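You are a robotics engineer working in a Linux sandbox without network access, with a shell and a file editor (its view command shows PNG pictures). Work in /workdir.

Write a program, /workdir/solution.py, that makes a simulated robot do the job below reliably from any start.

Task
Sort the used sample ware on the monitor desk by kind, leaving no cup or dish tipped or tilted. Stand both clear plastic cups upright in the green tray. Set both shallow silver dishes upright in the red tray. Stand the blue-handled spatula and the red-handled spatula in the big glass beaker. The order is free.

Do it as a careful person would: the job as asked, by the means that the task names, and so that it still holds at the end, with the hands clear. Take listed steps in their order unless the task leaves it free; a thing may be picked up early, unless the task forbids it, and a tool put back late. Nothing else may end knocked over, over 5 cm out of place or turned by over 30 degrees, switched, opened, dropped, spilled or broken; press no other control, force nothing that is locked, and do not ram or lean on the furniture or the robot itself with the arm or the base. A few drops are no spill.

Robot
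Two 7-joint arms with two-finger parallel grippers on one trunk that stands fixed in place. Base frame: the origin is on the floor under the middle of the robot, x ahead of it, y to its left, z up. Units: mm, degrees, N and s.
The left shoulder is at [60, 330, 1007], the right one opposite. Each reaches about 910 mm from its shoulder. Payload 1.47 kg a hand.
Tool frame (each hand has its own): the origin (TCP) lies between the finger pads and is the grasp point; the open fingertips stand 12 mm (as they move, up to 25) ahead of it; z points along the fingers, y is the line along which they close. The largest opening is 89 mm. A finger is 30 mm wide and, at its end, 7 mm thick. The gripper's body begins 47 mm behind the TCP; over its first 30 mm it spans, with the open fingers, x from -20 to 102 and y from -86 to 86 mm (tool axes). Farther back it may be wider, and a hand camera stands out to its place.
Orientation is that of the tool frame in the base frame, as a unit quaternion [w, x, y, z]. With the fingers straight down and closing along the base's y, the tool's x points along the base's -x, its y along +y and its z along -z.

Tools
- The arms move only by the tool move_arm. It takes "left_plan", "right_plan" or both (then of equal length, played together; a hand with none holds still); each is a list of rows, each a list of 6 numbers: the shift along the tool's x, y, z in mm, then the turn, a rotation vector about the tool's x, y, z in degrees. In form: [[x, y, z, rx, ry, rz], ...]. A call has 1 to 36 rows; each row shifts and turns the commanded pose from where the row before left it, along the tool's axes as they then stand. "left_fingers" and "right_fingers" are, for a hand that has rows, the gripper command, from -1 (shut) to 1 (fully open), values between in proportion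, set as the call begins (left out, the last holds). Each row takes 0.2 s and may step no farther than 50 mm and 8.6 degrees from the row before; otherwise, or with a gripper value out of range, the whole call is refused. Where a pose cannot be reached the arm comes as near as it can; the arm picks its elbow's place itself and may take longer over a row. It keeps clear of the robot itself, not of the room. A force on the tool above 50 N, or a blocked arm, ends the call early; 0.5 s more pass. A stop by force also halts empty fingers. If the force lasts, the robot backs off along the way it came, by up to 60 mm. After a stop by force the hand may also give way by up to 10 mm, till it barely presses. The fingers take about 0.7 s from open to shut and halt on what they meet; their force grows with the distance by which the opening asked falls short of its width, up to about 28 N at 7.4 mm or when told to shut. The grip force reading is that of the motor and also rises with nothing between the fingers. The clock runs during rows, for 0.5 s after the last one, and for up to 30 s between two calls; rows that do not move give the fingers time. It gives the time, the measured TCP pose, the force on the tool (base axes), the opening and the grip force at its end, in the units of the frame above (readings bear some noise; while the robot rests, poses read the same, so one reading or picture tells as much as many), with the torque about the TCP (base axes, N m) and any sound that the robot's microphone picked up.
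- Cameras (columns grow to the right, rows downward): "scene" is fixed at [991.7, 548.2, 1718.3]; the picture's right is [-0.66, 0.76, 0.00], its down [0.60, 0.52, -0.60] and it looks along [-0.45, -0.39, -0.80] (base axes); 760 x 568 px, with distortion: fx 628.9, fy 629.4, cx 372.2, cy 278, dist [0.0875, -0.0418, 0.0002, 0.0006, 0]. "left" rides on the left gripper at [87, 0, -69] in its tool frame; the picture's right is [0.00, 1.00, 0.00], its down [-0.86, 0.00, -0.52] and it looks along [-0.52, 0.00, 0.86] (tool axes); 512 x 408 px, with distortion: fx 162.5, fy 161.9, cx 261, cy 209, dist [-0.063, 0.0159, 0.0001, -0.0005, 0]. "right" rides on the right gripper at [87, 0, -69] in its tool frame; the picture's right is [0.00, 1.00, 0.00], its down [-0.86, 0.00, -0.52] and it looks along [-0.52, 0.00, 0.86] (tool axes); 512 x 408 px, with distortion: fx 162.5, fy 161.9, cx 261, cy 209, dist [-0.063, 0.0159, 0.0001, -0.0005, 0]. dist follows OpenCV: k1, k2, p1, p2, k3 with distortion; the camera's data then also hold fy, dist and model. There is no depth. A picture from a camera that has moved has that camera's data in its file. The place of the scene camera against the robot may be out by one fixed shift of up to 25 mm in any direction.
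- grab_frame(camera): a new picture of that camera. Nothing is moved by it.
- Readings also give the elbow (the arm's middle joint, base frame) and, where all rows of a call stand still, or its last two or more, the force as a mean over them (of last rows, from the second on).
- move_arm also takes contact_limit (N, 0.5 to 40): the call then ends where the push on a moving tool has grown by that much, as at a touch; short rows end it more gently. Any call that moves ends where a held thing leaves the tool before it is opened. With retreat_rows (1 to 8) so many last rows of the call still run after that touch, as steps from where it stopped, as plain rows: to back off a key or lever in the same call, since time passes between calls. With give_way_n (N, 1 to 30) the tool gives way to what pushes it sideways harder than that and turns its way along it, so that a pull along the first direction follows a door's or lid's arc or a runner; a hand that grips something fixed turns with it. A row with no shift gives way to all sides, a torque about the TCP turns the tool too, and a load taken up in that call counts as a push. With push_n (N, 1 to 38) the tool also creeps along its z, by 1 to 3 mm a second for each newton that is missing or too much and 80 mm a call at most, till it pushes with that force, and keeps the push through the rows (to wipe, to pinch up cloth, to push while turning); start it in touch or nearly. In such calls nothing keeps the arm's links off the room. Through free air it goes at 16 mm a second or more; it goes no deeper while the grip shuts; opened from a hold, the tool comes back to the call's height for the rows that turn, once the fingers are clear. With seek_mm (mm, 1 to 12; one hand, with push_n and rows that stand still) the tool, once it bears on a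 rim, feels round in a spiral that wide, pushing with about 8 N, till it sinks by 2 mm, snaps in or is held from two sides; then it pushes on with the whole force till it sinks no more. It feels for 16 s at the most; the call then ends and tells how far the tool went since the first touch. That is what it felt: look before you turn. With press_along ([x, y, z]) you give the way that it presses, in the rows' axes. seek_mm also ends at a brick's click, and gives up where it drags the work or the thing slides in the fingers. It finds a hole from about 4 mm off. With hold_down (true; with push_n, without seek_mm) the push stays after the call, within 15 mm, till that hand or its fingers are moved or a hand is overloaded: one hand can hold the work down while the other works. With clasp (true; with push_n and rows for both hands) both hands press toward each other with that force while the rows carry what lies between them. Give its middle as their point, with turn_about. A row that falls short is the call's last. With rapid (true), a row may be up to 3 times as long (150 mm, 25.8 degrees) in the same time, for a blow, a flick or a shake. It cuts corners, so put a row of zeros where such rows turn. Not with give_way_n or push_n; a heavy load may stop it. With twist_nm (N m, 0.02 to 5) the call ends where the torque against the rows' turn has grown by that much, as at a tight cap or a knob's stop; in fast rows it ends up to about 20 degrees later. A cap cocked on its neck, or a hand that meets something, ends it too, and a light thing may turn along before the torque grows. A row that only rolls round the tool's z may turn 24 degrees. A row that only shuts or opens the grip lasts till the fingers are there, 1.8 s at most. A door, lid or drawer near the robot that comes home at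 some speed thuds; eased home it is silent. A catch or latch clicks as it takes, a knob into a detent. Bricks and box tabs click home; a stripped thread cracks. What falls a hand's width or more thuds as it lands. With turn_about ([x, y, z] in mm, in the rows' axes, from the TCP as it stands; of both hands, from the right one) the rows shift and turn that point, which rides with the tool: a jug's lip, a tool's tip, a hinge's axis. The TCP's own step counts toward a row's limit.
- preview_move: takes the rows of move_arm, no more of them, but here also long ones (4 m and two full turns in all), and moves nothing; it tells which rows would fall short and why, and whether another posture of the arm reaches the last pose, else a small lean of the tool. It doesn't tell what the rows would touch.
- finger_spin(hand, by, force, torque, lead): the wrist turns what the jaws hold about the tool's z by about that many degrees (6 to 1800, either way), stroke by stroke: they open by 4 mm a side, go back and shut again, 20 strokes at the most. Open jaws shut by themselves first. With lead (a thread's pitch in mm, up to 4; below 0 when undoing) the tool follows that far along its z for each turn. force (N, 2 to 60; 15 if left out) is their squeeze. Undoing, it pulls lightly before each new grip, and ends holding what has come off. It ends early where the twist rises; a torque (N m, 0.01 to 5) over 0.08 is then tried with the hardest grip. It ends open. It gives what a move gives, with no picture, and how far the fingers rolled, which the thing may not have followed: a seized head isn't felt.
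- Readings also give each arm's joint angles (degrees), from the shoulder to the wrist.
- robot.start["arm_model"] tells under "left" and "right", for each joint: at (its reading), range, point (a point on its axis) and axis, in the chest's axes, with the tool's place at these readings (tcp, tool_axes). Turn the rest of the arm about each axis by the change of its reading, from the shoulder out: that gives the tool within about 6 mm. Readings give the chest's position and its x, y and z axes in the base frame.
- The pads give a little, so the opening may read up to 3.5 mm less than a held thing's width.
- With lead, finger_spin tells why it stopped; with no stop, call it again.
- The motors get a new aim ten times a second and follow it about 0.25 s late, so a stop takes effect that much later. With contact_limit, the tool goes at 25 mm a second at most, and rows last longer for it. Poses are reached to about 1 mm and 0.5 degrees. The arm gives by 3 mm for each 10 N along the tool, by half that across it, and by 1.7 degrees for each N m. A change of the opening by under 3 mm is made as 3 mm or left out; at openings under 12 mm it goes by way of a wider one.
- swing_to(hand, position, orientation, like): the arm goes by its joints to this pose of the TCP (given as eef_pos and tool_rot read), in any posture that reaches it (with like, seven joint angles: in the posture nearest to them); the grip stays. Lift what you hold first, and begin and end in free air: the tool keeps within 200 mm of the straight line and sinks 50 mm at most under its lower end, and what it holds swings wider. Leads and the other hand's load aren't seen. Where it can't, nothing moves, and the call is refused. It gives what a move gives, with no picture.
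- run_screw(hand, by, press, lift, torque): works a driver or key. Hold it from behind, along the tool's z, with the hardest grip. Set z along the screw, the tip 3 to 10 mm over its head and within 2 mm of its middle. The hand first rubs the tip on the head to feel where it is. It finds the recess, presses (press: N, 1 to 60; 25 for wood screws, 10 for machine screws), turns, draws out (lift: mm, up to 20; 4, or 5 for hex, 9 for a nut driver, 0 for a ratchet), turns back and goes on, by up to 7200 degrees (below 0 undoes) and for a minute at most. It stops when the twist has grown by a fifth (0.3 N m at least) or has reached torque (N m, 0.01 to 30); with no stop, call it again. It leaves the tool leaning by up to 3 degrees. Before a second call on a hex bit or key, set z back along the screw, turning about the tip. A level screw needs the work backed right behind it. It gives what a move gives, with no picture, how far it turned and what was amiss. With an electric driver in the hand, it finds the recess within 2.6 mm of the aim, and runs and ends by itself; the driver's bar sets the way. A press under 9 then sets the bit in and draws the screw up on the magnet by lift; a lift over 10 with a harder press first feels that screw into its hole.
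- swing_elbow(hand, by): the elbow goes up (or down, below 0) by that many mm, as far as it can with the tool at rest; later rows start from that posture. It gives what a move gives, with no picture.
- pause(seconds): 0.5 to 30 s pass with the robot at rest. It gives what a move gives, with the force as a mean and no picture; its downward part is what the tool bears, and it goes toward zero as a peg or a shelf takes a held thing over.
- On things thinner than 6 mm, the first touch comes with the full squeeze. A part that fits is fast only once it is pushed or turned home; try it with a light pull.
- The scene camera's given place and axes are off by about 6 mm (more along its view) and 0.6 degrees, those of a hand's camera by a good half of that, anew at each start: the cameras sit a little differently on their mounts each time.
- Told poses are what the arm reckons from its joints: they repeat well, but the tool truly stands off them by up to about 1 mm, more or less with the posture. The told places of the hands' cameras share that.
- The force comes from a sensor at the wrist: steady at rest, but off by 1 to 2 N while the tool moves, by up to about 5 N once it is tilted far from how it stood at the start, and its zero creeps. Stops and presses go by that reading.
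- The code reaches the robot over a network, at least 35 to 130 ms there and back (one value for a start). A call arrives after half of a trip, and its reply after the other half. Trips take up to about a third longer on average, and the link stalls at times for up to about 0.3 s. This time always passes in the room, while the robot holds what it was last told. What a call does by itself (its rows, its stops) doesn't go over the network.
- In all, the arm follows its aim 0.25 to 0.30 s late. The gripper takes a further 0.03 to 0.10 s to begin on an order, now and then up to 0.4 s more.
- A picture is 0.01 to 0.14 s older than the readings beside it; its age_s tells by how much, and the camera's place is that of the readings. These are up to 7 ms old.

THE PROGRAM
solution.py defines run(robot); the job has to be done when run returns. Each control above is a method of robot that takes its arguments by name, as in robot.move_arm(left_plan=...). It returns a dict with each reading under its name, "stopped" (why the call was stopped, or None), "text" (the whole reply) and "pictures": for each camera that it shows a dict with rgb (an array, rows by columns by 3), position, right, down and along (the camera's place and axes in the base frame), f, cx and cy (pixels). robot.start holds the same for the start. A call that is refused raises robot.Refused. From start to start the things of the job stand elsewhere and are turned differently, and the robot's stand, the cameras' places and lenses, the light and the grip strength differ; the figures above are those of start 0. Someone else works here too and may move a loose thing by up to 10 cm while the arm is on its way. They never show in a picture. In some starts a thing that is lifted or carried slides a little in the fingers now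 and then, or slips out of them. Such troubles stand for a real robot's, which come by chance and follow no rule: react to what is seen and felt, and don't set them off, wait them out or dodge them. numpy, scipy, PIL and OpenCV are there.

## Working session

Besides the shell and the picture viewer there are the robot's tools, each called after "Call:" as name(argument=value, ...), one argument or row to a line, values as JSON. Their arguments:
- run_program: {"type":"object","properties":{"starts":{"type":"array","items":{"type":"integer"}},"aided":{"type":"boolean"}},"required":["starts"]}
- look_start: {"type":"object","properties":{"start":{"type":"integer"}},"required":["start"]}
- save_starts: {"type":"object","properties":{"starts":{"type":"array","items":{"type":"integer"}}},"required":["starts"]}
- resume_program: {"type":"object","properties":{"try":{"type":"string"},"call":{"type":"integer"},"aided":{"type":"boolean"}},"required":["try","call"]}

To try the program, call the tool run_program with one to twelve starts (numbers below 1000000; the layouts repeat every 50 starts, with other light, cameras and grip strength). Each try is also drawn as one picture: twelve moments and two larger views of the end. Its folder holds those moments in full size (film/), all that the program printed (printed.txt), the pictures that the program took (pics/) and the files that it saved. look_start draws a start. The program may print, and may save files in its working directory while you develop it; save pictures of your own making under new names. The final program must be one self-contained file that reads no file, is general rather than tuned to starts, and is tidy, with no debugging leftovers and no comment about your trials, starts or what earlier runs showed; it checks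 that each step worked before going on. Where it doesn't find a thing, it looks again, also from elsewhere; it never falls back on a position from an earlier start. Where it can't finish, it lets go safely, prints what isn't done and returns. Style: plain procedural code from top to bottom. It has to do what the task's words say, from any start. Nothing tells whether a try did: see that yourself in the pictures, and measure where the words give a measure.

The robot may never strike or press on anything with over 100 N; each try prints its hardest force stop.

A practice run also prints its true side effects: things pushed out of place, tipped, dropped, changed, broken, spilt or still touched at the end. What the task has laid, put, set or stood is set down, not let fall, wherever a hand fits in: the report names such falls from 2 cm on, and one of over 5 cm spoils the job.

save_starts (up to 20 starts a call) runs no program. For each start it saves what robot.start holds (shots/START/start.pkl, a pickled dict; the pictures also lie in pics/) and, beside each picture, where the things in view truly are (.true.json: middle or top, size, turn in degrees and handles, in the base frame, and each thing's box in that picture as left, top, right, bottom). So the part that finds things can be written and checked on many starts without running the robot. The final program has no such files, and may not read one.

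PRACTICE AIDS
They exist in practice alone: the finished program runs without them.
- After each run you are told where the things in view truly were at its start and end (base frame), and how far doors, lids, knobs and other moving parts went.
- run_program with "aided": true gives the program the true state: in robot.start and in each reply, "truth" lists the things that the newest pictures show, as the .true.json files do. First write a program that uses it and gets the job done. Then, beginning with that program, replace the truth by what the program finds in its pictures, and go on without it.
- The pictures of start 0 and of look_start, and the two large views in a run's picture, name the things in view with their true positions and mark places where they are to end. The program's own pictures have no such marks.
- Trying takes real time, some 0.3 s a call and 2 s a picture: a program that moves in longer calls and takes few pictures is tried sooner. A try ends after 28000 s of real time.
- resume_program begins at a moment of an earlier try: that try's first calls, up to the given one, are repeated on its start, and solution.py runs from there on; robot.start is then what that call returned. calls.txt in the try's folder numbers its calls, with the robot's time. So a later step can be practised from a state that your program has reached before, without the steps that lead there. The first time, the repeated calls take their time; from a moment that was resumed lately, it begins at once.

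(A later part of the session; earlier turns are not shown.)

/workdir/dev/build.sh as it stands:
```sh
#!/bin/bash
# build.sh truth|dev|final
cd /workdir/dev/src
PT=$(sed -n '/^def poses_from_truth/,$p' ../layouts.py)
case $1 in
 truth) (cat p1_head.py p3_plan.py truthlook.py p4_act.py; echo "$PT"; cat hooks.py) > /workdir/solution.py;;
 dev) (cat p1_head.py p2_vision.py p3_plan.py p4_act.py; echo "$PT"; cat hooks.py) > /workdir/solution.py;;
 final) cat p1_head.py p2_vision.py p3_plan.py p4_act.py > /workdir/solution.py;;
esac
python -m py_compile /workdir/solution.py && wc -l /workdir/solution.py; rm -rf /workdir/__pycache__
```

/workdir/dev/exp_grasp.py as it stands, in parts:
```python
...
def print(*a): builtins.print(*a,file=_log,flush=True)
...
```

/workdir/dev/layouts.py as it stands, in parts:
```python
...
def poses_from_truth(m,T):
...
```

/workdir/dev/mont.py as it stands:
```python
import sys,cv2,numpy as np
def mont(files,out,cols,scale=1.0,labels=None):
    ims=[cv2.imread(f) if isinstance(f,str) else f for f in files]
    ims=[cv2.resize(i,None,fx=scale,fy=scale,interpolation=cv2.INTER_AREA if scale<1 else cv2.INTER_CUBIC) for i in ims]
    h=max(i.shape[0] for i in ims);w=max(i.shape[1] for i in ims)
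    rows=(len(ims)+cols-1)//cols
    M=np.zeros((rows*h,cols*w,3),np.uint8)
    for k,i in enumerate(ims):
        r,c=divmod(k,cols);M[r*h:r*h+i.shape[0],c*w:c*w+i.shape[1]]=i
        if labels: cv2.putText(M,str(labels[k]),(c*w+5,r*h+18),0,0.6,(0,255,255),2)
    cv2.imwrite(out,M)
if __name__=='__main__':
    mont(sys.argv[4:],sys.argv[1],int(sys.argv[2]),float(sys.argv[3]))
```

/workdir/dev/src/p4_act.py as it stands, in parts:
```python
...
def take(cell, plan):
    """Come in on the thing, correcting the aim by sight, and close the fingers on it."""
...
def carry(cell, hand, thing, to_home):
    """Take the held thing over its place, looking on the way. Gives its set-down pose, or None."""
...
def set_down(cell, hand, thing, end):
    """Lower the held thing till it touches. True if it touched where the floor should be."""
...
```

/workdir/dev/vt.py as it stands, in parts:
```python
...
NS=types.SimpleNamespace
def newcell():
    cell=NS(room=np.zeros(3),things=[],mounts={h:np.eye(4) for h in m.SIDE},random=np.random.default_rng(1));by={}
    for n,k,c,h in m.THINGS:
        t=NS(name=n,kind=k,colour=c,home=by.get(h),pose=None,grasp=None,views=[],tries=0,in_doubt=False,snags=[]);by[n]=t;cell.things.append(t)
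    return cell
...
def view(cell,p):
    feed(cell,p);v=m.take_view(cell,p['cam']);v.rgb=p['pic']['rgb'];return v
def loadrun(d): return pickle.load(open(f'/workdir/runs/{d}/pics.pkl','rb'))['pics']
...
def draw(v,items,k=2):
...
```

```bash
cd /workdir; grep -B3 -A1 "DOUBT" runs/013_start53/log.txt | cut -c1-170 | head -50; echo; grep -B2 "DOUBT" runs/013_start54/log.txt | cut -c1-170 | head -30; echo; grep -B14 -A3 "put tall cup home=False" runs/013_start57/log.txt | cut -c1-200; grep "< survey" runs/013_start57/log.txt | cut -c1-520; grep -B12 "take second dish False" runs/013_start58/log.txt | cut -c1-170
```

```text
 #143 t312 move l [617, -78, 922]  gap 36.1  
 #144 t313 move l [617, -78, 922]  gap 36.1  
 #145 pic 43 left 
    ~ red spatula DOUBT  (771,157,890 l34) r0.01 e1
    ~ blue spatula   (612,-78,791 l90) r0.52 e2
 #146 t316 move l [616, -78, 857]  gap 36.1  
 #147 pic 44 left 
    ~ red spatula DOUBT  (771,157,890 l34) r0.00 e1
    ~ blue spatula   (611,-76,791 l90) r0.69 e0
 #148 t319 move l [616, -77, 853]  gap 36.1  
 #149 t322 move l [615, -76, 812]  gap 36.1  
 #150 pic 45 left 
    ~ red spatula DOUBT  (771,157,890 l34) r0.00 e1
    ~ blue spatula   (610,-76,791 l90) r0.79 e1
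--
> put blue spatula
 #152 t327 move l [615, -76, 851]  gap 14.1  spat(568,-78,829 y-179 t0)
 #153 pic 46 left 
    ~ red spatula DOUBT  (771,157,890 l34) r0.00 e1
 > carry left blue spatula True
--
 #163 t358 move l [749, 196, 914]  gap 30.0  spat(762,196,854 y-138 t56) spat(764,179,855 y114 t56)
 #164 t361 move l [663, 136, 948]  gap 30.0  
 #165 pic 51 left 
    ~ beaker DOUBT  (755,187,831 l0) r0.14 e1
    ~ red spatula  MOVED 4 (767,156,891 l33) r0.48 e7

 #77 pic 23 right 
    ~ second dish   (709,-230,792 l0) r0.65 e1
    ~ red spatula DOUBT  (487,-148,791 l90) r-0.14 e2
--
 #80 pic 24 right 
    ~ second dish   (709,-230,792 l0) r0.61 e1
    ~ red spatula DOUBT  (487,-148,791 l90) r0.00 e2
--
 #82 t173 move r [686, -189, 852]  gap 7.2  dish(708,-230,830 y-91 t0)
 #83 pic 25 right 
    ~ red spatula DOUBT  (487,-148,791 l90) r0.00 e2
--
  #84 t178 move r [603, -268, 852] [24, 27, -12, 102, -16, 59, 26] gap 7.2  dish(599,-315,830 y-125 t0)
  #85 pic 26 right 
     ~ red spatula DOUBT  (487,-148,791 l90) r0.14 e2
  #86 t181 move r [638, -387, 851]  gap 7.2  dish(614,-427,830 y-150 t0)
  #87 pic 27 right 
     ~ red spatula DOUBT  (487,-148,791 l90) r0.00 e2
--
 #92 pic 28 right 
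    ~ second dish  MOVED 57 (614,-427,796 l0) r0.59 e2
    ~ red spatula DOUBT  (487,-148,791 l90) r-0.17 e2

 #31 t75 move l [665, 13, 902]  gap 69.9  
 #32 pic 9 left 
    ~ tall cup   (672,10,828 l0) r0.61 e1
 #33 t76 move l [666, 13, 899]  gap 69.9  
 #34 t79 move l [673, 10, 858]  gap 69.9  
 #35 pic 10 left 
    ~ tall cup   (672,10,828 l0) r0.50 e1
 #36 t81 move l [673, 10, 858]  gap 37.6  
< take tall cup True (1s)
> put tall cup
 #37 t82 move l [672, 11, 896]  gap 31.9 STOP 2 (left hand): the held thing left the tool; the commanded pose is now F[0.1, -0.2, 0.0] 
 #38 t84 move l [672, 11, 896]  gap 60.0  
 #39 t86 move l [656, 20, 1004]  gap 60.0  
 #40 pic 11 left 
< put tall cup home=False doubt=True (1s)
> survey 
 #41 t89 swin l [546, 302, 985] [24, 3, -21, 111, 1, 66, 92] gap 60.0  
 #42 pic 12 left 
< survey  green tray:(547,383,785 l0) r0.93 e1 red tray:(666,-310,785 l0) r0.94 e0 beaker:(714,348,831 l0) r0.66 e1 tall cup:(673,10,828 l0) r0.73 e0 short cup:(654,158,821 l0) r0.75 e1 first dish:(562,211,792 l0) r0.61 e2 second dish:(710,-130,792 l0) r0.49 e1 red spatula:(504,-103,791 l90) r0.75 e1 blue spatula:(591,31,791 l90) r0.71 e0 room [-4.  4.  0.] (28s)
< survey  green tray:(547,382,785 l0) r0.92 e0 red tray:(666,-311,785 l0) r0.96 e1 beaker:(714,348,831 l0) r0.61 e1 tall cup:(673,10,828 l0) r0.76 e0 short cup:(654,158,821 l0) r0.74 e1 first dish:(563,210,792 l0) r0.66 e1 second dish:(711,-130,792 l0) r0.54 e1 red spatula:(504,-102,791 l90) r0.72 e0 blue spatula:(591,31,791 l90) r0.70 e0 room [-4.  4.  0.] (10s)
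< survey  green tray:(547,383,785 l0) r0.88 e1 red tray:(666,-311,785 l0) r0.95 e1 beaker:(714,348,831 l0) r0.61 e1 tall cup:(506,375,830 l0) r0.47 e2 short cup:(585,383,824 l0) r0.47 e1 first dish:(563,210,792 l0) r0.66 e1 second dish:(711,-130,792 l0) r0.54 e1 red spatula:(504,-102,791 l90) r0.72 e0 blue spatula:(591,31,791 l90) r0.71 e0 room [-4.  4.  0.] (5s)
< survey  green tray:(547,383,785 l0) r0.88 e1 red tray:(667,-310,785 l0) r0.94 e1 beaker:(714,348,831 l0) r0.48 e1 tall cup:(506,376,830 l0) r0.48 e2 short cup:(585,383,824 l0) r0.52 e1 first dish:(679,-265,796 l0) r0.57 e2 second dish:(681,-356,796 l0) r0.57 e2 red spatula:(742,329,891 l33) r0.67 e3 blue spatula:(726,380,889 l34) r0.66 e2 room [-4.  4.  0.] (5s)
 #94 t204 move r [477, 74, 918]  gap 22.0  
 #95 t204 move r [477, 74, 918]  gap 22.0  
 #96 pic 29 right 
    ~ second dish   (520,148,792 l0) r0.60 e2
 #97 t206 move r [489, 93, 858]  gap 22.0  
 #98 pic 30 right 
    ~ second dish   (520,148,792 l0) r0.52 e2
 #99 t207 move r [489, 94, 853]  gap 22.0  dish(548,163,793 y-90 t0)
 #100 t210 move r [496, 106, 814]  gap 22.0 STOP 9 (right hand): the force on the tool changed by as much as was asked; F[0.0, -0.1, 0.4] dish(584,180,793 y-89 t0)
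 #101 pic 31 right 
    ~ second dish  MOVED 72 (585,179,792 l0) r0.62 e2
 #102 t212 move r [477, 73, 917]  gap 22.0  
< take second dish False (1s)
```

```bash
cd /workdir; export OMP_NUM_THREADS=1 OPENBLAS_NUM_THREADS=1; ls runs/013_start54/pics | sed -n '44,60p' | tr '\n' ' '; cat > /tmp/t30.py <<'E'
import sys,glob; sys.path.insert(0,'/workdir/dev')
from vt import *
P=loadrun('013_start53');ims=[]
for i in (43,44,51):
    cell=newcell();v=view(cell,P[i]);T=poses_from_truth(m,P[i]['truth'])[0]
    ims.append(draw(v,[(NS(kind='spatula'),q,(0,255,255)) for q in T.get('spatula',[])]+[(NS(kind='beaker'),q,(0,0,255)) for q in T.get('beaker',[])],k=1))
F=sorted(glob.glob('/workdir/runs/013_start54/pics/*.png'));print(len(F),F[:3])
F=[f for f in F if 'start' not in os.path.basename(f)]
ims+= [cv2.imread(f) for f in F[-33:-30]]
cv2.imwrite('/tmp/a.png',np.vstack([np.hstack(ims[:3]),np.hstack(ims[3:])]))
E
python /tmp/t30.py
```

```text
072_left.png 075_left.json 075_left.png 077_left.json 077_left.png 083_left.json 083_left.png 091_right.json 091_right.png 094_right.json 094_right.png 097_right.json 097_right.png 100_right.json 100_right.png 103_right.json 103_right.png 59 ['/workdir/runs/013_start54/pics/000_left.png', '/workdir/runs/013_start54/pics/000_right.png', '/workdir/runs/013_start54/pics/000_scene.png']
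```

View /tmp/a.png

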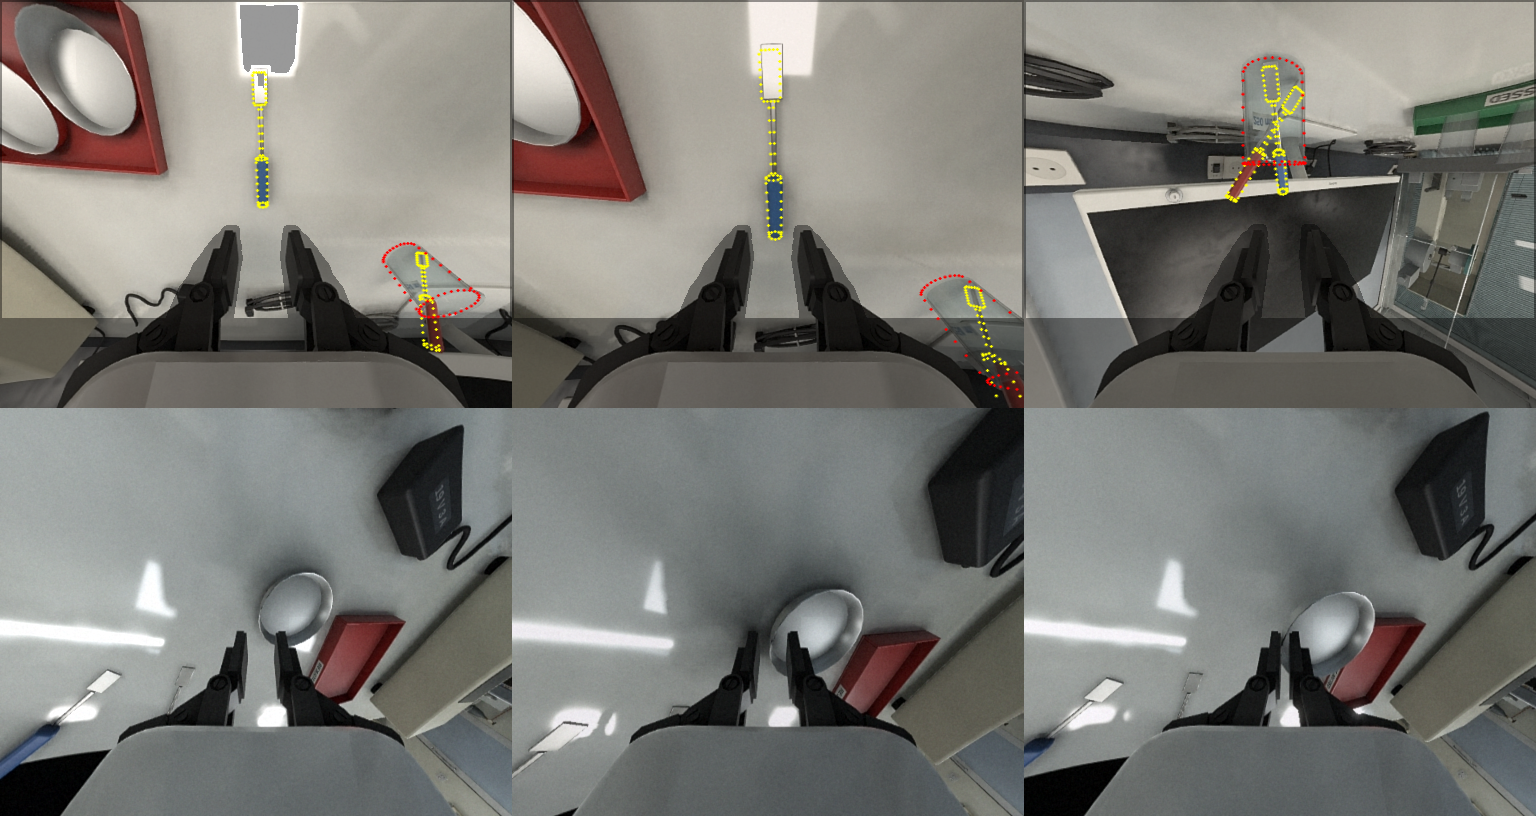

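```bash
cd /workdir; dev/build.sh dev; rm -rf dev/src_013; cp -r dev/src dev/src_014; cat > dev/brief.sh <<'E'
#!/bin/bash
# brief.sh RUN : unusual events of each start
for d in /workdir/runs/$1_start*; do echo "== $(basename $d) surveys $(grep -c '> survey' $d/log.txt) $(tail -1 $d/log.txt | cut -c1-60)"
grep -h "SLID\|left the tool\|take.* False\|set_down.* False\|< carry.*\(None\|False\)\|REFUSED\|heard\|home=False\|Error\|STOP.*\(blocked\|above\|limit\)" $d/log.txt | grep -v "plan_pick\|< survey" | cut -c1-150 | head -${2:-12}; done
E
chmod +x dev/brief.sh
```

```text
1226 /workdir/solution.py
```

Call:
run_program(
  starts=[61,54,56,59,60,62,63,64],
  aided=true,
)

```text
start 61: the program ran to its end; ended at 400 s after 196 calls; force stops 0; side effects: none; picture: runs/014_start61/film.png
truly, at the start (base frame, mm): tall sample cup middle [659.0, -45.0, 828.0], turned 117.0 degrees; passed tray top [534.0, 343.0, 788.0], turned -25.0 degrees; sample cup middle [628.0, 175.0, 821.0], turned -165.0 degrees; weighing dish middle [520.0, 150.0, 793.0], turned -90.0 degrees; rejected tray top [673.0, -331.0, 788.0], turned 111.0 degrees; weighing dish middle [710.0, -130.0, 793.0], turned -90.0 degrees; lab spatula middle [559.0, 46.0, 791.0], turned 25.0 degrees; mixing beaker middle [730.0, 343.0, 831.0], turned -103.0 degrees; lab spatula middle [530.0, -50.0, 791.0], turned 0.0 degrees; die plug knob middle [713.0, -644.0, 1052.0], slid to 0.0 (shut 0.0, open 35.0); melt flow tester start button middle [569.0, -692.0, 847.0], slid to -0.0 (shut 0.0, open 4.0); passed tray middle [534.0, 343.0, 796.0], turned -25.0 degrees; melt flow tester heat button middle [569.0, -726.0, 847.0], slid to -0.0 (shut 0.0, open 4.0); melt flow tester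 purge button middle [569.0, -760.0, 847.0], slid to -0.0 (shut 0.0, open 4.0); melt flow tester cut button middle [569.0, -794.0, 847.0], slid to -0.0 (shut 0.0, open 4.0); melt flow tester power switch middle [568.0, -827.0, 846.0], turned to -0.0 degrees (shut 0.0, open 24.0)
truly, at the end (base frame, mm): tall sample cup middle [503.0, 369.0, 831.0], turned 115.0 degrees; passed tray top [534.0, 343.0, 788.0], turned -25.0 degrees; sample cup middle [565.0, 322.0, 824.0], turned 179.0 degrees; weighing dish middle [671.0, -283.0, 795.0], turned -166.0 degrees; rejected tray top [673.0, -331.0, 788.0], turned 111.0 degrees; weighing dish middle [678.0, -376.0, 795.0], turned -142.0 degrees; lab spatula middle [741.0, 340.0, 856.0], turned 135.0 degrees; mixing beaker middle [730.0, 343.0, 831.0], turned -103.0 degrees; lab spatula middle [731.0, 331.0, 856.0], turned 123.0 degrees; die plug knob middle [713.0, -644.0, 1052.0], slid to 0.0 (shut 0.0, open 35.0); melt flow tester start button middle [569.0, -692.0, 847.0], slid to -0.0 (shut 0.0, open 4.0); melt flow tester heat button middle [569.0, -726.0, 847.0], slid to -0.0 (shut 0.0, open 4.0); passed tray middle [534.0, 343.0, 796.0], turned -25.0 degrees; melt flow tester purge button middle [569.0, -760.0, 847.0], slid to -0.0 (shut 0.0, open 4.0)
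truly, parts that move: die plug knob slides from 0 (shut) to 35 (open) mm: 0 at the start, 0 to 0 on the way, 0 at the end; melt flow tester start button slides from 0 (shut) to 4 (open) mm: -0 at the start, -0 to -0 on the way, -0 at the end; melt flow tester heat button slides from 0 (shut) to 4 (open) mm: -0 at the start, -0 to -0 on the way, -0 at the end; melt flow tester purge button slides from 0 (shut) to 4 (open) mm: -0 at the start, -0 to -0 on the way, -0 at the end; melt flow tester cut button slides from 0 (shut) to 4 (open) mm: -0 at the start, -0 to -0 on the way, -0 at the end; melt flow tester power switch turns from 0 (shut) to 24 (open) degrees: -0 at the start, -0 to -0 on the way, -0 at the end; computer power button slides from 0 (shut) to 4 (open) mm: -0 at the start, -0 to -0 on the way, -0 at the end; near chair seat turns from 0 (shut) to 360 (open) degrees: -0 at the start, -0 to -0 on the way, -0 at the end
All the ware is sorted.

start 54: the program ran to its end; ended at 443 s after 229 calls; force stops 0; side effects: none; picture: runs/014_start54/film.png
truly, at the start (base frame, mm): tall sample cup middle [626.0, -75.0, 828.0], turned 173.0 degrees; passed tray top [588.0, 415.0, 788.0], turned 147.0 degrees; sample cup middle [629.0, 87.0, 821.0], turned -154.0 degrees; weighing dish middle [526.0, 62.0, 793.0], turned -2.0 degrees; rejected tray top [653.0, -399.0, 788.0], turned -162.0 degrees; weighing dish middle [710.0, -230.0, 793.0], turned -90.0 degrees; lab spatula middle [518.0, -54.0, 791.0], turned -26.0 degrees; mixing beaker middle [740.0, 233.0, 831.0], turned 134.0 degrees; lab spatula middle [530.0, -150.0, 791.0], turned 0.0 degrees
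truly, at the end (base frame, mm): tall sample cup middle [562.0, 443.0, 831.0], turned 143.0 degrees; passed tray top [588.0, 415.0, 788.0], turned 147.0 degrees; sample cup middle [616.0, 388.0, 824.0], turned 175.0 degrees; weighing dish middle [705.0, -395.0, 795.0], turned -22.0 degrees; rejected tray top [653.0, -399.0, 788.0], turned -162.0 degrees; weighing dish middle [614.0, -427.0, 795.0], turned -155.0 degrees; lab spatula middle [749.0, 238.0, 855.0], turned -140.0 degrees; mixing beaker middle [740.0, 233.0, 831.0], turned 134.0 degrees; lab spatula middle [739.0, 250.0, 859.0], turned -140.0 degrees; die plug knob middle [712.0, -744.0, 1052.0], slid to 0.0 (shut 0.0, open 35.0); passed tray middle [588.0, 415.0, 796.0], turned 147.0 degrees
truly, parts that move: die plug knob slides from 0 (shut) to 35 (open) mm: 0 at the start, 0 to 0 on the way, 0 at the end; computer power button slides from 0 (shut) to 4 (open) mm: -0 at the start, -0 to -0 on the way, -0 at the end; melt flow tester start button slides from 0 (shut) to 4 (open) mm: -0 at the start, -0 to -0 on the way, -0 at the end; melt flow tester heat button slides from 0 (shut) to 4 (open) mm: -0 at the start, -0 to -0 on the way, -0 at the end; near chair seat turns from 0 (shut) to 360 (open) degrees: -0 at the start, -0 to -0 on the way, -0 at the end; far chair seat turns from 0 (shut) to 360 (open) degrees: -0 at the start, -0 to -0 on the way, -0 at the end
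All the ware is sorted.

start 56: the program ran to its end; ended at 705 s after 346 calls; force stops 0; side effects: none; picture: runs/014_start56/film.png
truly, at the start (base frame, mm): tall sample cup middle [554.0, -36.0, 828.0], turned 18.0 degrees; passed tray top [529.0, 380.0, 788.0], turned 98.0 degrees; sample cup middle [673.0, 76.0, 821.0], turned -62.0 degrees; weighing dish middle [520.0, 150.0, 793.0], turned -90.0 degrees; rejected tray top [598.0, -367.0, 788.0], turned -75.0 degrees; weighing dish middle [710.0, -130.0, 793.0], turned -90.0 degrees; lab spatula middle [529.0, 50.0, 791.0], turned -166.0 degrees; mixing beaker middle [743.0, 380.0, 831.0], turned -18.0 degrees; lab spatula middle [539.0, -119.0, 791.0], turned 157.0 degrees; passed tray middle [529.0, 380.0, 796.0], turned 98.0 degrees
truly, at the end (base frame, mm): tall sample cup middle [533.0, 421.0, 831.0], turned 19.0 degrees; passed tray top [529.0, 380.0, 788.0], turned 98.0 degrees; sample cup middle [529.0, 343.0, 824.0], turned -124.0 degrees; weighing dish middle [572.0, -325.0, 795.0], turned 15.0 degrees; rejected tray top [598.0, -367.0, 788.0], turned -75.0 degrees; weighing dish middle [624.0, -405.0, 795.0], turned -107.0 degrees; lab spatula middle [738.0, 389.0, 854.0], turned -71.0 degrees; mixing beaker middle [742.0, 380.0, 831.0], turned -19.0 degrees; lab spatula middle [521.0, 49.0, 791.0], turned 110.0 degrees; melt flow tester start button middle [569.0, -692.0, 847.0], slid to -0.0 (shut 0.0, open 4.0); passed tray middle [529.0, 380.0, 796.0], turned 98.0 degrees; melt flow tester heat button middle [569.0, -726.0, 847.0], slid to -0.0 (shut 0.0, open 4.0); melt flow tester purge button middle [569.0, -760.0, 847.0], slid to -0.0 (shut 0.0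, open 4.0)
truly, parts that move: die plug knob slides from 0 (shut) to 35 (open) mm: 0 at the start, 0 to 0 on the way, 0 at the end; melt flow tester start button slides from 0 (shut) to 4 (open) mm: -0 at the start, -0 to -0 on the way, -0 at the end; melt flow tester heat button slides from 0 (shut) to 4 (open) mm: -0 at the start, -0 to -0 on the way, -0 at the end; melt flow tester purge button slides from 0 (shut) to 4 (open) mm: -0 at the start, -0 to -0 on the way, -0 at the end; computer power button slides from 0 (shut) to 4 (open) mm: -0 at the start, -0 to -0 on the way, -0 at the end; melt flow tester cut button slides from 0 (shut) to 4 (open) mm: -0 at the start, -0 to -0 on the way, -0 at the end; melt flow tester power switch turns from 0 (shut) to 24 (open) degrees: -0 at the start, -0 to -0 on the way, -0 at the end; near chair seat turns from 0 (shut) to 360 (open) degrees: -0 at the start, -0 to -0 on the way, -0 at the end
Not done: red spatula

start 59: the program ran to its end; ended at 653 s after 317 calls; force stops 0; side effects: none; picture: runs/014_start59/film.png
truly, at the start (base frame, mm): tall sample cup middle [601.0, -72.0, 828.0], turned -61.0 degrees; passed tray top [620.0, 384.0, 788.0], turned -16.0 degrees; sample cup middle [679.0, 24.0, 821.0], turned -30.0 degrees; weighing dish middle [520.0, 100.0, 793.0], turned -90.0 degrees; rejected tray top [499.0, -361.0, 788.0], turned 85.0 degrees; weighing dish middle [710.0, -180.0, 793.0], turned -90.0 degrees; lab spatula middle [541.0, -212.0, 791.0], turned -4.0 degrees; mixing beaker middle [480.0, 199.0, 831.0], turned -94.0 degrees; lab spatula middle [486.0, -93.0, 791.0], turned -102.0 degrees; passed tray middle [620.0, 384.0, 796.0], turned -16.0 degrees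; rejected tray middle [499.0, -361.0, 796.0], turned 85.0 degrees
truly, at the end (base frame, mm): tall sample cup middle [584.0, 405.0, 831.0], turned -65.0 degrees; passed tray top [620.0, 384.0, 788.0], turned -16.0 degrees; sample cup middle [654.0, 368.0, 824.0], turned -30.0 degrees; weighing dish middle [490.0, -316.0, 795.0], turned -14.0 degrees; rejected tray top [499.0, -361.0, 788.0], turned 85.0 degrees; weighing dish middle [511.0, -410.0, 795.0], turned -97.0 degrees; lab spatula middle [475.0, 211.0, 857.0], turned -94.0 degrees; mixing beaker middle [480.0, 199.0, 831.0], turned -94.0 degrees; lab spatula middle [488.0, 207.0, 855.0], turned -112.0 degrees; rejected tray middle [499.0, -361.0, 796.0], turned 85.0 degrees; melt flow tester start button middle [569.0, -742.0, 847.0], slid to -0.0 (shut 0.0, open 4.0)
truly, parts that move: die plug knob slides from 0 (shut) to 35 (open) mm: 0 at the start, 0 to 0 on the way, 0 at the end; melt flow tester start button slides from 0 (shut) to 4 (open) mm: -0 at the start, -0 to -0 on the way, -0 at the end; computer power button slides from 0 (shut) to 4 (open) mm: -0 at the start, -0 to -0 on the way, -0 at the end; melt flow tester heat button slides from 0 (shut) to 4 (open) mm: -0 at the start, -0 to -0 on the way, -0 at the end; melt flow tester purge button slides from 0 (shut) to 4 (open) mm: -0 at the start, -0 to -0 on the way, -0 at the end; melt flow tester cut button slides from 0 (shut) to 4 (open) mm: -0 at the start, -0 to -0 on the way, -0 at the end; near chair seat turns from 0 (shut) to 360 (open) degrees: -0 at the start, -0 to -0 on the way, -0 at the end
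All the ware is sorted.

start 60: the program ran to its end; ended at 520 s after 250 calls; force stops 0; side effects: none; picture: runs/014_start60/film.png
truly, at the start (base frame, mm): tall sample cup middle [678.0, -134.0, 828.0], turned 11.0 degrees; passed tray top [636.0, 397.0, 788.0], turned -107.0 degrees; sample cup middle [625.0, 65.0, 821.0], turned -150.0 degrees; weighing dish middle [520.0, 50.0, 793.0], turned -90.0 degrees; rejected tray top [627.0, -384.0, 788.0], turned 165.0 degrees; weighing dish middle [710.0, -230.0, 793.0], turned -90.0 degrees; lab spatula middle [532.0, -36.0, 791.0], turned 11.0 degrees; mixing beaker middle [690.0, 205.0, 831.0], turned -150.0 degrees; lab spatula middle [558.0, -126.0, 791.0], turned -147.0 degrees
truly, at the end (base frame, mm): tall sample cup middle [656.0, 431.0, 831.0], turned 101.0 degrees; passed tray top [636.0, 397.0, 788.0], turned -107.0 degrees; sample cup middle [621.0, 363.0, 824.0], turned -61.0 degrees; weighing dish middle [579.0, -386.0, 795.0], turned 167.0 degrees; rejected tray top [627.0, -384.0, 788.0], turned 165.0 degrees; weighing dish middle [669.0, -406.0, 795.0], turned -55.0 degrees; lab spatula middle [684.0, 199.0, 853.0], turned 43.0 degrees; mixing beaker middle [694.0, 207.0, 831.0], turned -157.0 degrees; lab spatula middle [702.0, 200.0, 854.0], turned 150.0 degrees
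truly, parts that move: die plug knob slides from 0 (shut) to 35 (open) mm: 0 at the start, 0 to 0 on the way, 0 at the end; melt flow tester start button slides from 0 (shut) to 4 (open) mm: -0 at the start, -0 to -0 on the way, -0 at the end; melt flow tester heat button slides from 0 (shut) to 4 (open) mm: -0 at the start, -0 to -0 on the way, -0 at the end; computer power button slides from 0 (shut) to 4 (open) mm: -0 at the start, -0 to -0 on the way, -0 at the end; near chair seat turns from 0 (shut) to 360 (open) degrees: -0 at the start, -0 to -0 on the way, -0 at the end; left desk outlet switch turns from 0 (shut) to 24 (open) degrees: 24 at the start, 24 to 24 on the way, 24 at the end
All the ware is sorted.

start 62: the program ran to its end; ended at 421 s after 197 calls; force stops 0; side effects: none; picture: runs/014_start62/film.png
truly, at the start (base frame, mm): tall sample cup middle [541.0, -51.0, 828.0], turned 173.0 degrees; passed tray top [587.0, 445.0, 788.0], turned -2.0 degrees; sample cup middle [672.0, 129.0, 821.0], turned 33.0 degrees; weighing dish middle [520.0, 100.0, 793.0], turned -90.0 degrees; rejected tray top [585.0, -425.0, 788.0], turned 88.0 degrees; weighing dish middle [710.0, -180.0, 793.0], turned -90.0 degrees; lab spatula middle [519.0, -207.0, 791.0], turned 125.0 degrees; mixing beaker middle [707.0, 225.0, 831.0], turned 106.0 degrees; lab spatula middle [637.0, -11.0, 791.0], turned -82.0 degrees; passed tray middle [587.0, 445.0, 796.0], turned -2.0 degrees
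truly, at the end (base frame, mm): tall sample cup middle [549.0, 438.0, 831.0], turned 173.0 degrees; passed tray top [587.0, 445.0, 788.0], turned -2.0 degrees; sample cup middle [625.0, 451.0, 824.0], turned -12.0 degrees; weighing dish middle [601.0, -376.0, 795.0], turned -179.0 degrees; rejected tray top [585.0, -425.0, 788.0], turned 88.0 degrees; weighing dish middle [572.0, -468.0, 795.0], turned -149.0 degrees; lab spatula middle [705.0, 241.0, 859.0], turned -132.0 degrees; mixing beaker middle [707.0, 225.0, 831.0], turned 106.0 degrees; lab spatula middle [717.0, 230.0, 855.0], turned -131.0 degrees; melt flow tester start button middle [569.0, -742.0, 847.0], slid to -0.0 (shut 0.0, open 4.0); passed tray middle [587.0, 445.0, 796.0], turned -2.0 degrees; rejected tray middle [585.0, -425.0, 796.0], turned 88.0 degrees
truly, parts that move: die plug knob slides from 0 (shut) to 35 (open) mm: 0 at the start, 0 to 0 on the way, 0 at the end; melt flow tester start button slides from 0 (shut) to 4 (open) mm: -0 at the start, -0 to -0 on the way, -0 at the end; melt flow tester heat button slides from 0 (shut) to 4 (open) mm: -0 at the start, -0 to -0 on the way, -0 at the end; melt flow tester purge button slides from 0 (shut) to 4 (open) mm: -0 at the start, -0 to -0 on the way, -0 at the end; melt flow tester cut button slides from 0 (shut) to 4 (open) mm: -0 at the start, -0 to -0 on the way, -0 at the end; near chair seat turns from 0 (shut) to 360 (open) degrees: -0 at the start, -0 to -0 on the way, -0 at the end; computer power button slides from 0 (shut) to 4 (open) mm: -0 at the start, -0 to -0 on the way, -0 at the end
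All the ware is sorted.

start 63: the program ran to its end; ended at 395 s after 188 calls; force stops 0; side effects: none; picture: runs/014_start63/film.png
truly, at the start (base frame, mm): tall sample cup middle [670.0, 26.0, 828.0], turned -32.0 degrees; passed tray top [552.0, 411.0, 788.0], turned -155.0 degrees; sample cup middle [628.0, 184.0, 821.0], turned -122.0 degrees; weighing dish middle [499.0, 195.0, 793.0], turned 92.0 degrees; rejected tray top [564.0, -310.0, 788.0], turned -149.0 degrees; weighing dish middle [710.0, -130.0, 793.0], turned -90.0 degrees; lab spatula middle [554.0, -115.0, 791.0], turned -18.0 degrees; mixing beaker middle [761.0, 407.0, 831.0], turned 63.0 degrees; lab spatula middle [584.0, 13.0, 791.0], turned -99.0 degrees
truly, at the end (base frame, mm): tall sample cup middle [575.0, 441.0, 831.0], turned -3.0 degrees; passed tray top [552.0, 411.0, 788.0], turned -155.0 degrees; sample cup middle [523.0, 389.0, 824.0], turned -62.0 degrees; weighing dish middle [517.0, -321.0, 795.0], turned 167.0 degrees; rejected tray top [564.0, -310.0, 788.0], turned -149.0 degrees; weighing dish middle [612.0, -299.0, 795.0], turned -121.0 degrees; lab spatula middle [774.0, 407.0, 857.0], turned -138.0 degrees; mixing beaker middle [761.0, 407.0, 831.0], turned 63.0 degrees; lab spatula middle [765.0, 417.0, 855.0], turned -131.0 degrees; melt flow tester start button middle [569.0, -692.0, 847.0], slid to -0.0 (shut 0.0, open 4.0); passed tray middle [552.0, 411.0, 796.0], turned -155.0 degrees; melt flow tester heat button middle [569.0, -726.0, 847.0], slid to -0.0 (shut 0.0, open 4.0)
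truly, parts that move: die plug knob slides from 0 (shut) to 35 (open) mm: 0 at the start, 0 to 0 on the way, 0 at the end; melt flow tester start button slides from 0 (shut) to 4 (open) mm: -0 at the start, -0 to -0 on the way, -0 at the end; melt flow tester heat button slides from 0 (shut) to 4 (open) mm: -0 at the start, -0 to -0 on the way, -0 at the end; melt flow tester purge button slides from 0 (shut) to 4 (open) mm: -0 at the start, -0 to -0 on the way, -0 at the end; computer power button slides from 0 (shut) to 4 (open) mm: -0 at the start, -0 to -0 on the way, -0 at the end; melt flow tester cut button slides from 0 (shut) to 4 (open) mm: -0 at the start, -0 to -0 on the way, -0 at the end; melt flow tester power switch turns from 0 (shut) to 24 (open) degrees: -0 at the start, -0 to -0 on the way, -0 at the end; near chair seat turns from 0 (shut) to 360 (open) degrees: -0 at the start, -0 to -0 on the way, -0 at the end
All the ware is sorted.

start 64: the program ran to its end; ended at 380 s after 189 calls; force stops 0; side effects: none; picture: runs/014_start64/film.png
truly, at the start (base frame, mm): tall sample cup middle [673.0, -40.0, 828.0], turned -90.0 degrees; passed tray top [582.0, 421.0, 788.0], turned 128.0 degrees; sample cup middle [587.0, -5.0, 821.0], turned 83.0 degrees; weighing dish middle [534.0, 141.0, 793.0], turned 3.0 degrees; rejected tray top [607.0, -424.0, 788.0], turned 151.0 degrees; weighing dish middle [710.0, -180.0, 793.0], turned -90.0 degrees; lab spatula middle [533.0, -109.0, 791.0], turned 165.0 degrees; mixing beaker middle [744.0, 173.0, 831.0], turned 111.0 degrees; lab spatula middle [514.0, -193.0, 791.0], turned -32.0 degrees
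truly, at the end (base frame, mm): tall sample cup middle [565.0, 459.0, 831.0], turned -90.0 degrees; passed tray top [582.0, 421.0, 788.0], turned 128.0 degrees; sample cup middle [601.0, 389.0, 824.0], turned 83.0 degrees; weighing dish middle [562.0, -408.0, 795.0], turned 153.0 degrees; rejected tray top [607.0, -424.0, 788.0], turned 151.0 degrees; weighing dish middle [636.0, -460.0, 795.0], turned -92.0 degrees; lab spatula middle [757.0, 164.0, 859.0], turned -155.0 degrees; mixing beaker middle [744.0, 173.0, 831.0], turned 111.0 degrees; lab spatula middle [752.0, 179.0, 855.0], turned -155.0 degrees; melt flow tester start button middle [569.0, -742.0, 847.0], slid to -0.0 (shut 0.0, open 4.0); passed tray middle [582.0, 421.0, 796.0], turned 128.0 degrees
truly, parts that move: die plug knob slides from 0 (shut) to 35 (open) mm: 0 at the start, 0 to 0 on the way, 0 at the end; melt flow tester start button slides from 0 (shut) to 4 (open) mm: -0 at the start, -0 to -0 on the way, -0 at the end; computer power button slides from 0 (shut) to 4 (open) mm: -0 at the start, -0 to -0 on the way, -0 at the end; melt flow tester heat button slides from 0 (shut) to 4 (open) mm: -0 at the start, -0 to -0 on the way, -0 at the end; melt flow tester purge button slides from 0 (shut) to 4 (open) mm: -0 at the start, -0 to -0 on the way, -0 at the end; melt flow tester cut button slides from 0 (shut) to 4 (open) mm: -0 at the start, -0 to -0 on the way, -0 at the end; near chair seat turns from 0 (shut) to 360 (open) degrees: -0 at the start, -0 to -0 on the way, -0 at the end; left desk outlet switch turns from 0 (shut) to 24 (open) degrees: 24 at the start, 24 to 24 on the way, 24 at the end
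All the ware is sorted.
```

```bash
cd /workdir; dev/brief.sh 014
```

```text
== 014_start54 surveys 3 cpu 130
     ~ SLID second dish 12 lean 10
 < carry right second dish True None (2s)
     ~ SLID first dish 6 lean 4
 < carry right first dish True None (2s)
< put blue spatula home=False doubt=False (4s)
== 014_start56 surveys 2 cpu 285
< put blue spatula home=False doubt=False (4s)
 < carry right red spatula False [502.3  80.1 791. ] (2s)
< put red spatula home=False doubt=False (4s)
 < carry right red spatula False [502.2  79.8 791. ] (1s)
< put red spatula home=False doubt=False (3s)
 < carry right red spatula False [502.2  79.9 791. ] (2s)
< put red spatula home=False doubt=False (3s)
 < carry right red spatula False [502.4  80.3 791. ] (1s)
< put red spatula home=False doubt=False (3s)
 < carry right red spatula False [513.  124.6 791. ] (1s)
< put red spatula home=False doubt=False (2s)
 < carry right red spatula False [543.3 119.7 791. ] (1s)
== 014_start59 surveys 5 cpu 214
< take second dish False (2s)
  #126 t270 move r [501, -362, 880]  gap 0.0 STOP 8 (right hand): the held thing left the tool; the commanded pose is no F[-0.1, 0.2, -0.3] dish(539,-
 < carry right second dish True None (1s)
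< put second dish home=False doubt=True (2s)
 #211 t443 move l [498, -29, 854]  gap 0.0 STOP 2 (left hand): the held thing left the tool; the commanded pose is now F[0.3, -0.1, -0.9] spat(485,-91
< put red spatula home=False doubt=True (0s)
== 014_start60 surveys 3 cpu 295
  #86 t188 move r [664, -269, 879]  gap 0.0 STOP 8 (right hand): the held thing left the tool; the commanded pose is no F[0.0, 0.9, 0.2] dish(692,-287
 < carry right second dish True None (1s)
< put second dish home=False doubt=True (3s)
< take first dish False (1s)
< take first dish False (0s)
== 014_start61 surveys 2 cpu 213
< put red spatula home=False doubt=False (5s)
== 014_start62 surveys 2 cpu 136
== 014_start63 surveys 2 cpu 134
== 014_start64 surveys 2 cpu 129
```

```bash
cd /workdir; for s in 54 56 61; do echo == $s; grep -m1 -B12 -A8 "put .* spatula home=False doubt=False" runs/014_start$s/log.txt | cut -c1-200; done; grep "plan_pick red" runs/014_start56/log.txt | cut -c1-150
```

```text
== 54
  #138 pic 45 left 
 < carry left blue spatula True [742.  232.3 791. ] (2s)
 > set_down left blue spatula
  #139 t284 move l [733, 227, 1024]  gap 14.1  
  #140 t290 move l [732, 226, 913] [36, 38, -15, 104, -106, 61, -35] gap 14.1 STOP 29 (left hand): the force on the tool changed by as much as was asked; F[-0.3, -0.6, 1.3] spat(746,236,864 y-151 t85)
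 < set_down left blue spatula True (0s)
 #141 t292 move l [731, 226, 913]  gap 30.1  spat(749,239,855 y-142 t56)
 #142 t294 move l [642, 163, 924]  gap 30.1  
 #143 pic 46 left 
    ~ beaker DOUBT  (742,232,831 l0) r0.09 e2
    ~ short cup DOUBT  (617,389,824 l0) r0.01 e2
    ~ blue spatula  MOVED 49 (761,251,889 l34) r0.58 e7
< put blue spatula home=False doubt=False (4s)
> survey 
 #144 t296 swin l [605, 357, 938] [36, 22, -20, 112, -64, 71, -50] gap 30.1  
 #145 t298 swin l [550, 445, 940] [30, 16, -32, 108, -28, 69, -67] gap 30.1  
 #146 t299 swin l [549, 484, 985] [21, 10, -41, 104, 7, 68, -83] gap 30.1  
 #147 pic 47 left 
 #148 t302 swin l [662, 232, 985] [23, 29, -19, 77, 9, 76, 4] gap 30.1  
 #149 pic 48 left 
 #150 t304 swin l [580, 392, 1053] [21, -2, -26, 109, -5, 60, 1] gap 30.1  
== 56
  #130 pic 40 left 
  #131 t292 move l [737, 373, 1028]  gap 14.1  spat(746,389,971 y-120 t85)
  #132 pic 41 left 
 < carry left blue spatula True [743.  382.8 791. ] (2s)
 > set_down left blue spatula
  #133 t293 move l [737, 372, 1028]  gap 14.1  
  #134 t300 move l [738, 373, 921] [43, 44, -41, 96, -64, 44, -58] gap 14.1 STOP 29 (left hand): the force on the tool changed by as much as was asked; F[0.1, -0.4, 0.9] spat(748,390,864 y-118 t85)
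 < set_down left blue spatula True (0s)
 #135 t302 move l [738, 372, 921]  gap 30.0  spat(746,390,854 y-111 t56)
 #136 t303 move l [684, 285, 958]  gap 30.0  
 #137 pic 42 left 
    ~ blue spatula  MOVED 49 (752,408,890 l34) r0.62 e5
< put blue spatula home=False doubt=False (4s)
< plan_pick red spatula True None (4s)
< plan_pick red spatula False right cost 5.3 z [ 31.1 -14.3 -94. ] x [-85.4  39.2 -34.2] (9s)
< plan_pick blue spatula True left cost 21.4 z [ 45.  -62.7 -63.6] x [84.3  6.3 53.4] (2s)
> take red spatula
 #138 t320 swin l [540, 474, 1085] [37, 0, -37, 106, -41, 78, -35] gap 30.0  
 #139 t323 swin l [340, 519, 1150] [20, -33, -35, 110, -19, 98, -14] gap 30.0  
 #140 t324 swin r [512, -354, 1077] [22, -13, -15, 116, -22, 70, -61] gap 14.8  
 #141 t327 swin r [540, -118, 919] [26, 6, 3, 122, -25, 42, -109] gap 14.8  
== 61
  #155 t329 move l [712, 338, 1024]  gap 14.1  spat(723,327,974 y131 t85)
  #156 pic 48 left 
 < carry left red spatula True [717.7 330.6 791. ] (4s)
 > set_down left red spatula
  #157 t330 move l [710, 337, 1024]  gap 14.1  
  #158 t336 move l [710, 338, 914] [-11, 34, -9, 110, 112, 74, 36] gap 14.1 STOP 29 (left hand): the force on the tool changed by as much as was asked; F[0.8, 0.6, -0.2] spat(721,327,864 y135 t85)
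 < set_down left red spatula True (0s)
 #159 t338 move l [710, 338, 914]  gap 30.0  spat(741,340,856 y135 t58) spat(731,331,856 y123 t58)
 #160 t340 move l [632, 415, 923]  gap 30.0  
 #161 pic 49 left 
    ~ short cup DOUBT  (566,322,824 l0) r0.11 e1
    ~ red spatula  MOVED 53 (741,314,889 l34) r0.60 e4
< put red spatula home=False doubt=False (5s)
> survey 
 #162 t343 swin l [581, 398, 1264] [-18, -7, -14, 119, 102, 84, 35] gap 30.0  
 #163 t346 swin l [533, 339, 1223] [-5, -16, -20, 117, 69, 78, -11] gap 30.0  
 #164 t347 swin l [493, 367, 1203] [9, -24, -27, 114, 35, 73, -57] gap 30.0  
 #165 t349 swin l [479, 443, 1223] [22, -32, -33, 111, 2, 67, -102] gap 30.0  
 #166 t350 swin l [536, 421, 985] [24, 3, -36, 111, 2, 67, -102] gap 30.0  
 #167 pic 50 left 
 #168 t353 swin l [650, 343, 985] [21, 26, -29, 83, 12, 74, -9] gap 30.0  
< plan_pick red spatula True None (4s)
< plan_pick red spatula False right cost 5.6 z [ 31.4 -13.5 -94. ] x [-86.3  37.1 -34.2] (10s)
< plan_pick red spatula True None (3s)
< plan_pick red spatula False right cost 5.6 z [ 31.4 -13.5 -94. ] x [-86.3  37.1 -34.2] (9s)
< plan_pick red spatula True None (4s)
< plan_pick red spatula False right cost 5.3 z [ 31.1 -14.3 -94. ] x [-85.4  39.2 -34.2] (9s)
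< plan_pick red spatula True None (3s)
< plan_pick red spatula False right cost 4.2 z [ 31.4 -13.6 -94. ] x [-86.2  37.3 -34.2] (7s)
< plan_pick red spatula True None (3s)
< plan_pick red spatula False right cost 5.6 z [ 31.3 -13.7 -94. ] x [-86.1  37.6 -34.2] (6s)
< plan_pick red spatula True None (4s)
< plan_pick red spatula False right cost 6.7 z [ 31.3 -13.7 -94. ] x [-86.1  37.6 -34.2] (8s)
< plan_pick red spatula True None (2s)
< plan_pick red spatula False right cost 5.3 z [  -0.    0. -100.] x [-91.3  40.9   0. ] (7s)
< plan_pick red spatula True None (4s)
< plan_pick red spatula False right cost 3.6 z [ -6.   49.6 -86.6] x [-10.3  86.   50. ] (11s)
< plan_pick red spatula True None (4s)
< plan_pick red spatula False right cost 3.7 z [ -9.3  24.2 -96.6] x [-34.7  90.1  25.9] (11s)
< plan_pick red spatula True None (4s)
< plan_pick red spatula False right cost 4.5 z [ 11.7 -32.1 -94. ] x [-32.2  88.3 -34.2] (11s)
```

```bash
cd /workdir; cat > /tmp/t31.py <<'E'
import re,glob,numpy as np
for f in sorted(glob.glob('/workdir/runs/*/log.txt')):
    last={};cur='';out=[]
    for l in open(f):
        if l.lstrip().startswith('>'): 
            if l.startswith('>'): cur=l[2:].strip()
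        for n,x,y,z in re.findall(r'\b(beaker|green|red|cup|tall|dish|spat)\((-?\d+),(-?\d+),(\d+) y',l):
            p=np.array([x,y,z],float)
            if n in('beaker','green','red'):
                if n in last and np.linalg.norm(p-last[n])>12: out.append(f'{n} {np.linalg.norm(p-last[n]):.0f} in {cur}')
                last[n]=p
            elif cur.startswith('take') and ' move ' in l and 'pic' not in l and n in last and min(np.linalg.norm(p-q) for q in last[n])>15: out.append(f'{n} in {cur}')
            if n not in('beaker','green','red'): last.setdefault(n,[]).append(p)
    if out: print(f.split('/')[-2],out[:6])
E
python /tmp/t31.py
```

```text
009_start0 ['spat in take red spatula']
010_start1 ['dish in take second dish']
010_start10 ['dish in take second dish']
010_start11 ['dish in take second dish']
010_start12 ['dish in take second dish']
010_start2 ['dish in take second dish']
010_start3 ['dish in take second dish']
010_start5 ['dish in take first dish', 'dish in take second dish']
010_start6 ['tall in take short cup', 'cup in take short cup', 'green 25 in take short cup']
010_start7 ['dish in take second dish']
010_start8 ['dish in take second dish']
010_start9 ['dish in take second dish']
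011_start13 ['dish in take second dish']
011_start16 ['dish in take second dish']
011_start17 ['spat in take red spatula']
011_start18 ['dish in take second dish']
011_start19 ['dish in take second dish']
011_start20 ['dish in take second dish']
011_start21 ['dish in take second dish']
011_start22 ['dish in take second dish', 'dish in take second dish']
011_start24 ['dish in take second dish', 'dish in take second dish']
012_start22 ['dish in take first dish']
012_start24 ['dish in take second dish', 'dish in take first dish', 'spat in take first dish']
012_start25 ['dish in take second dish']
012_start26 ['dish in take first dish']
012_start27 ['cup in take short cup', 'dish in take first dish', 'spat in take red spatula']
012_start28 ['dish in take first dish']
012_start29 ['dish in take first dish']
012_start72 ['dish in take first dish']
013_start50 ['dish in take first dish']
013_start51 ['dish in take second dish']
013_start52 ['dish in take second dish', 'spat in take red spatula']
013_start53 ['dish in take first dish']
013_start54 ['dish in take first dish']
013_start55 ['dish in take first dish']
013_start57 ['dish in take first dish']
013_start58 ['dish in take second dish', 'dish in take second dish']
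013_start59 ['dish in take first dish']
013_start61 ['cup in take tall cup', 'dish in take first dish', 'beaker 65 in put red spatula', 'beaker 113 in put red spatula']
014_start54 ['dish in take first dish']
014_start56 ['dish in take first dish']
014_start59 ['dish in take first dish']
014_start60 ['dish in take first dish', 'dish in take first dish']
014_start61 ['dish in take first dish']
014_start63 ['dish in take second dish']
014_start64 ['dish in take first dish']
```

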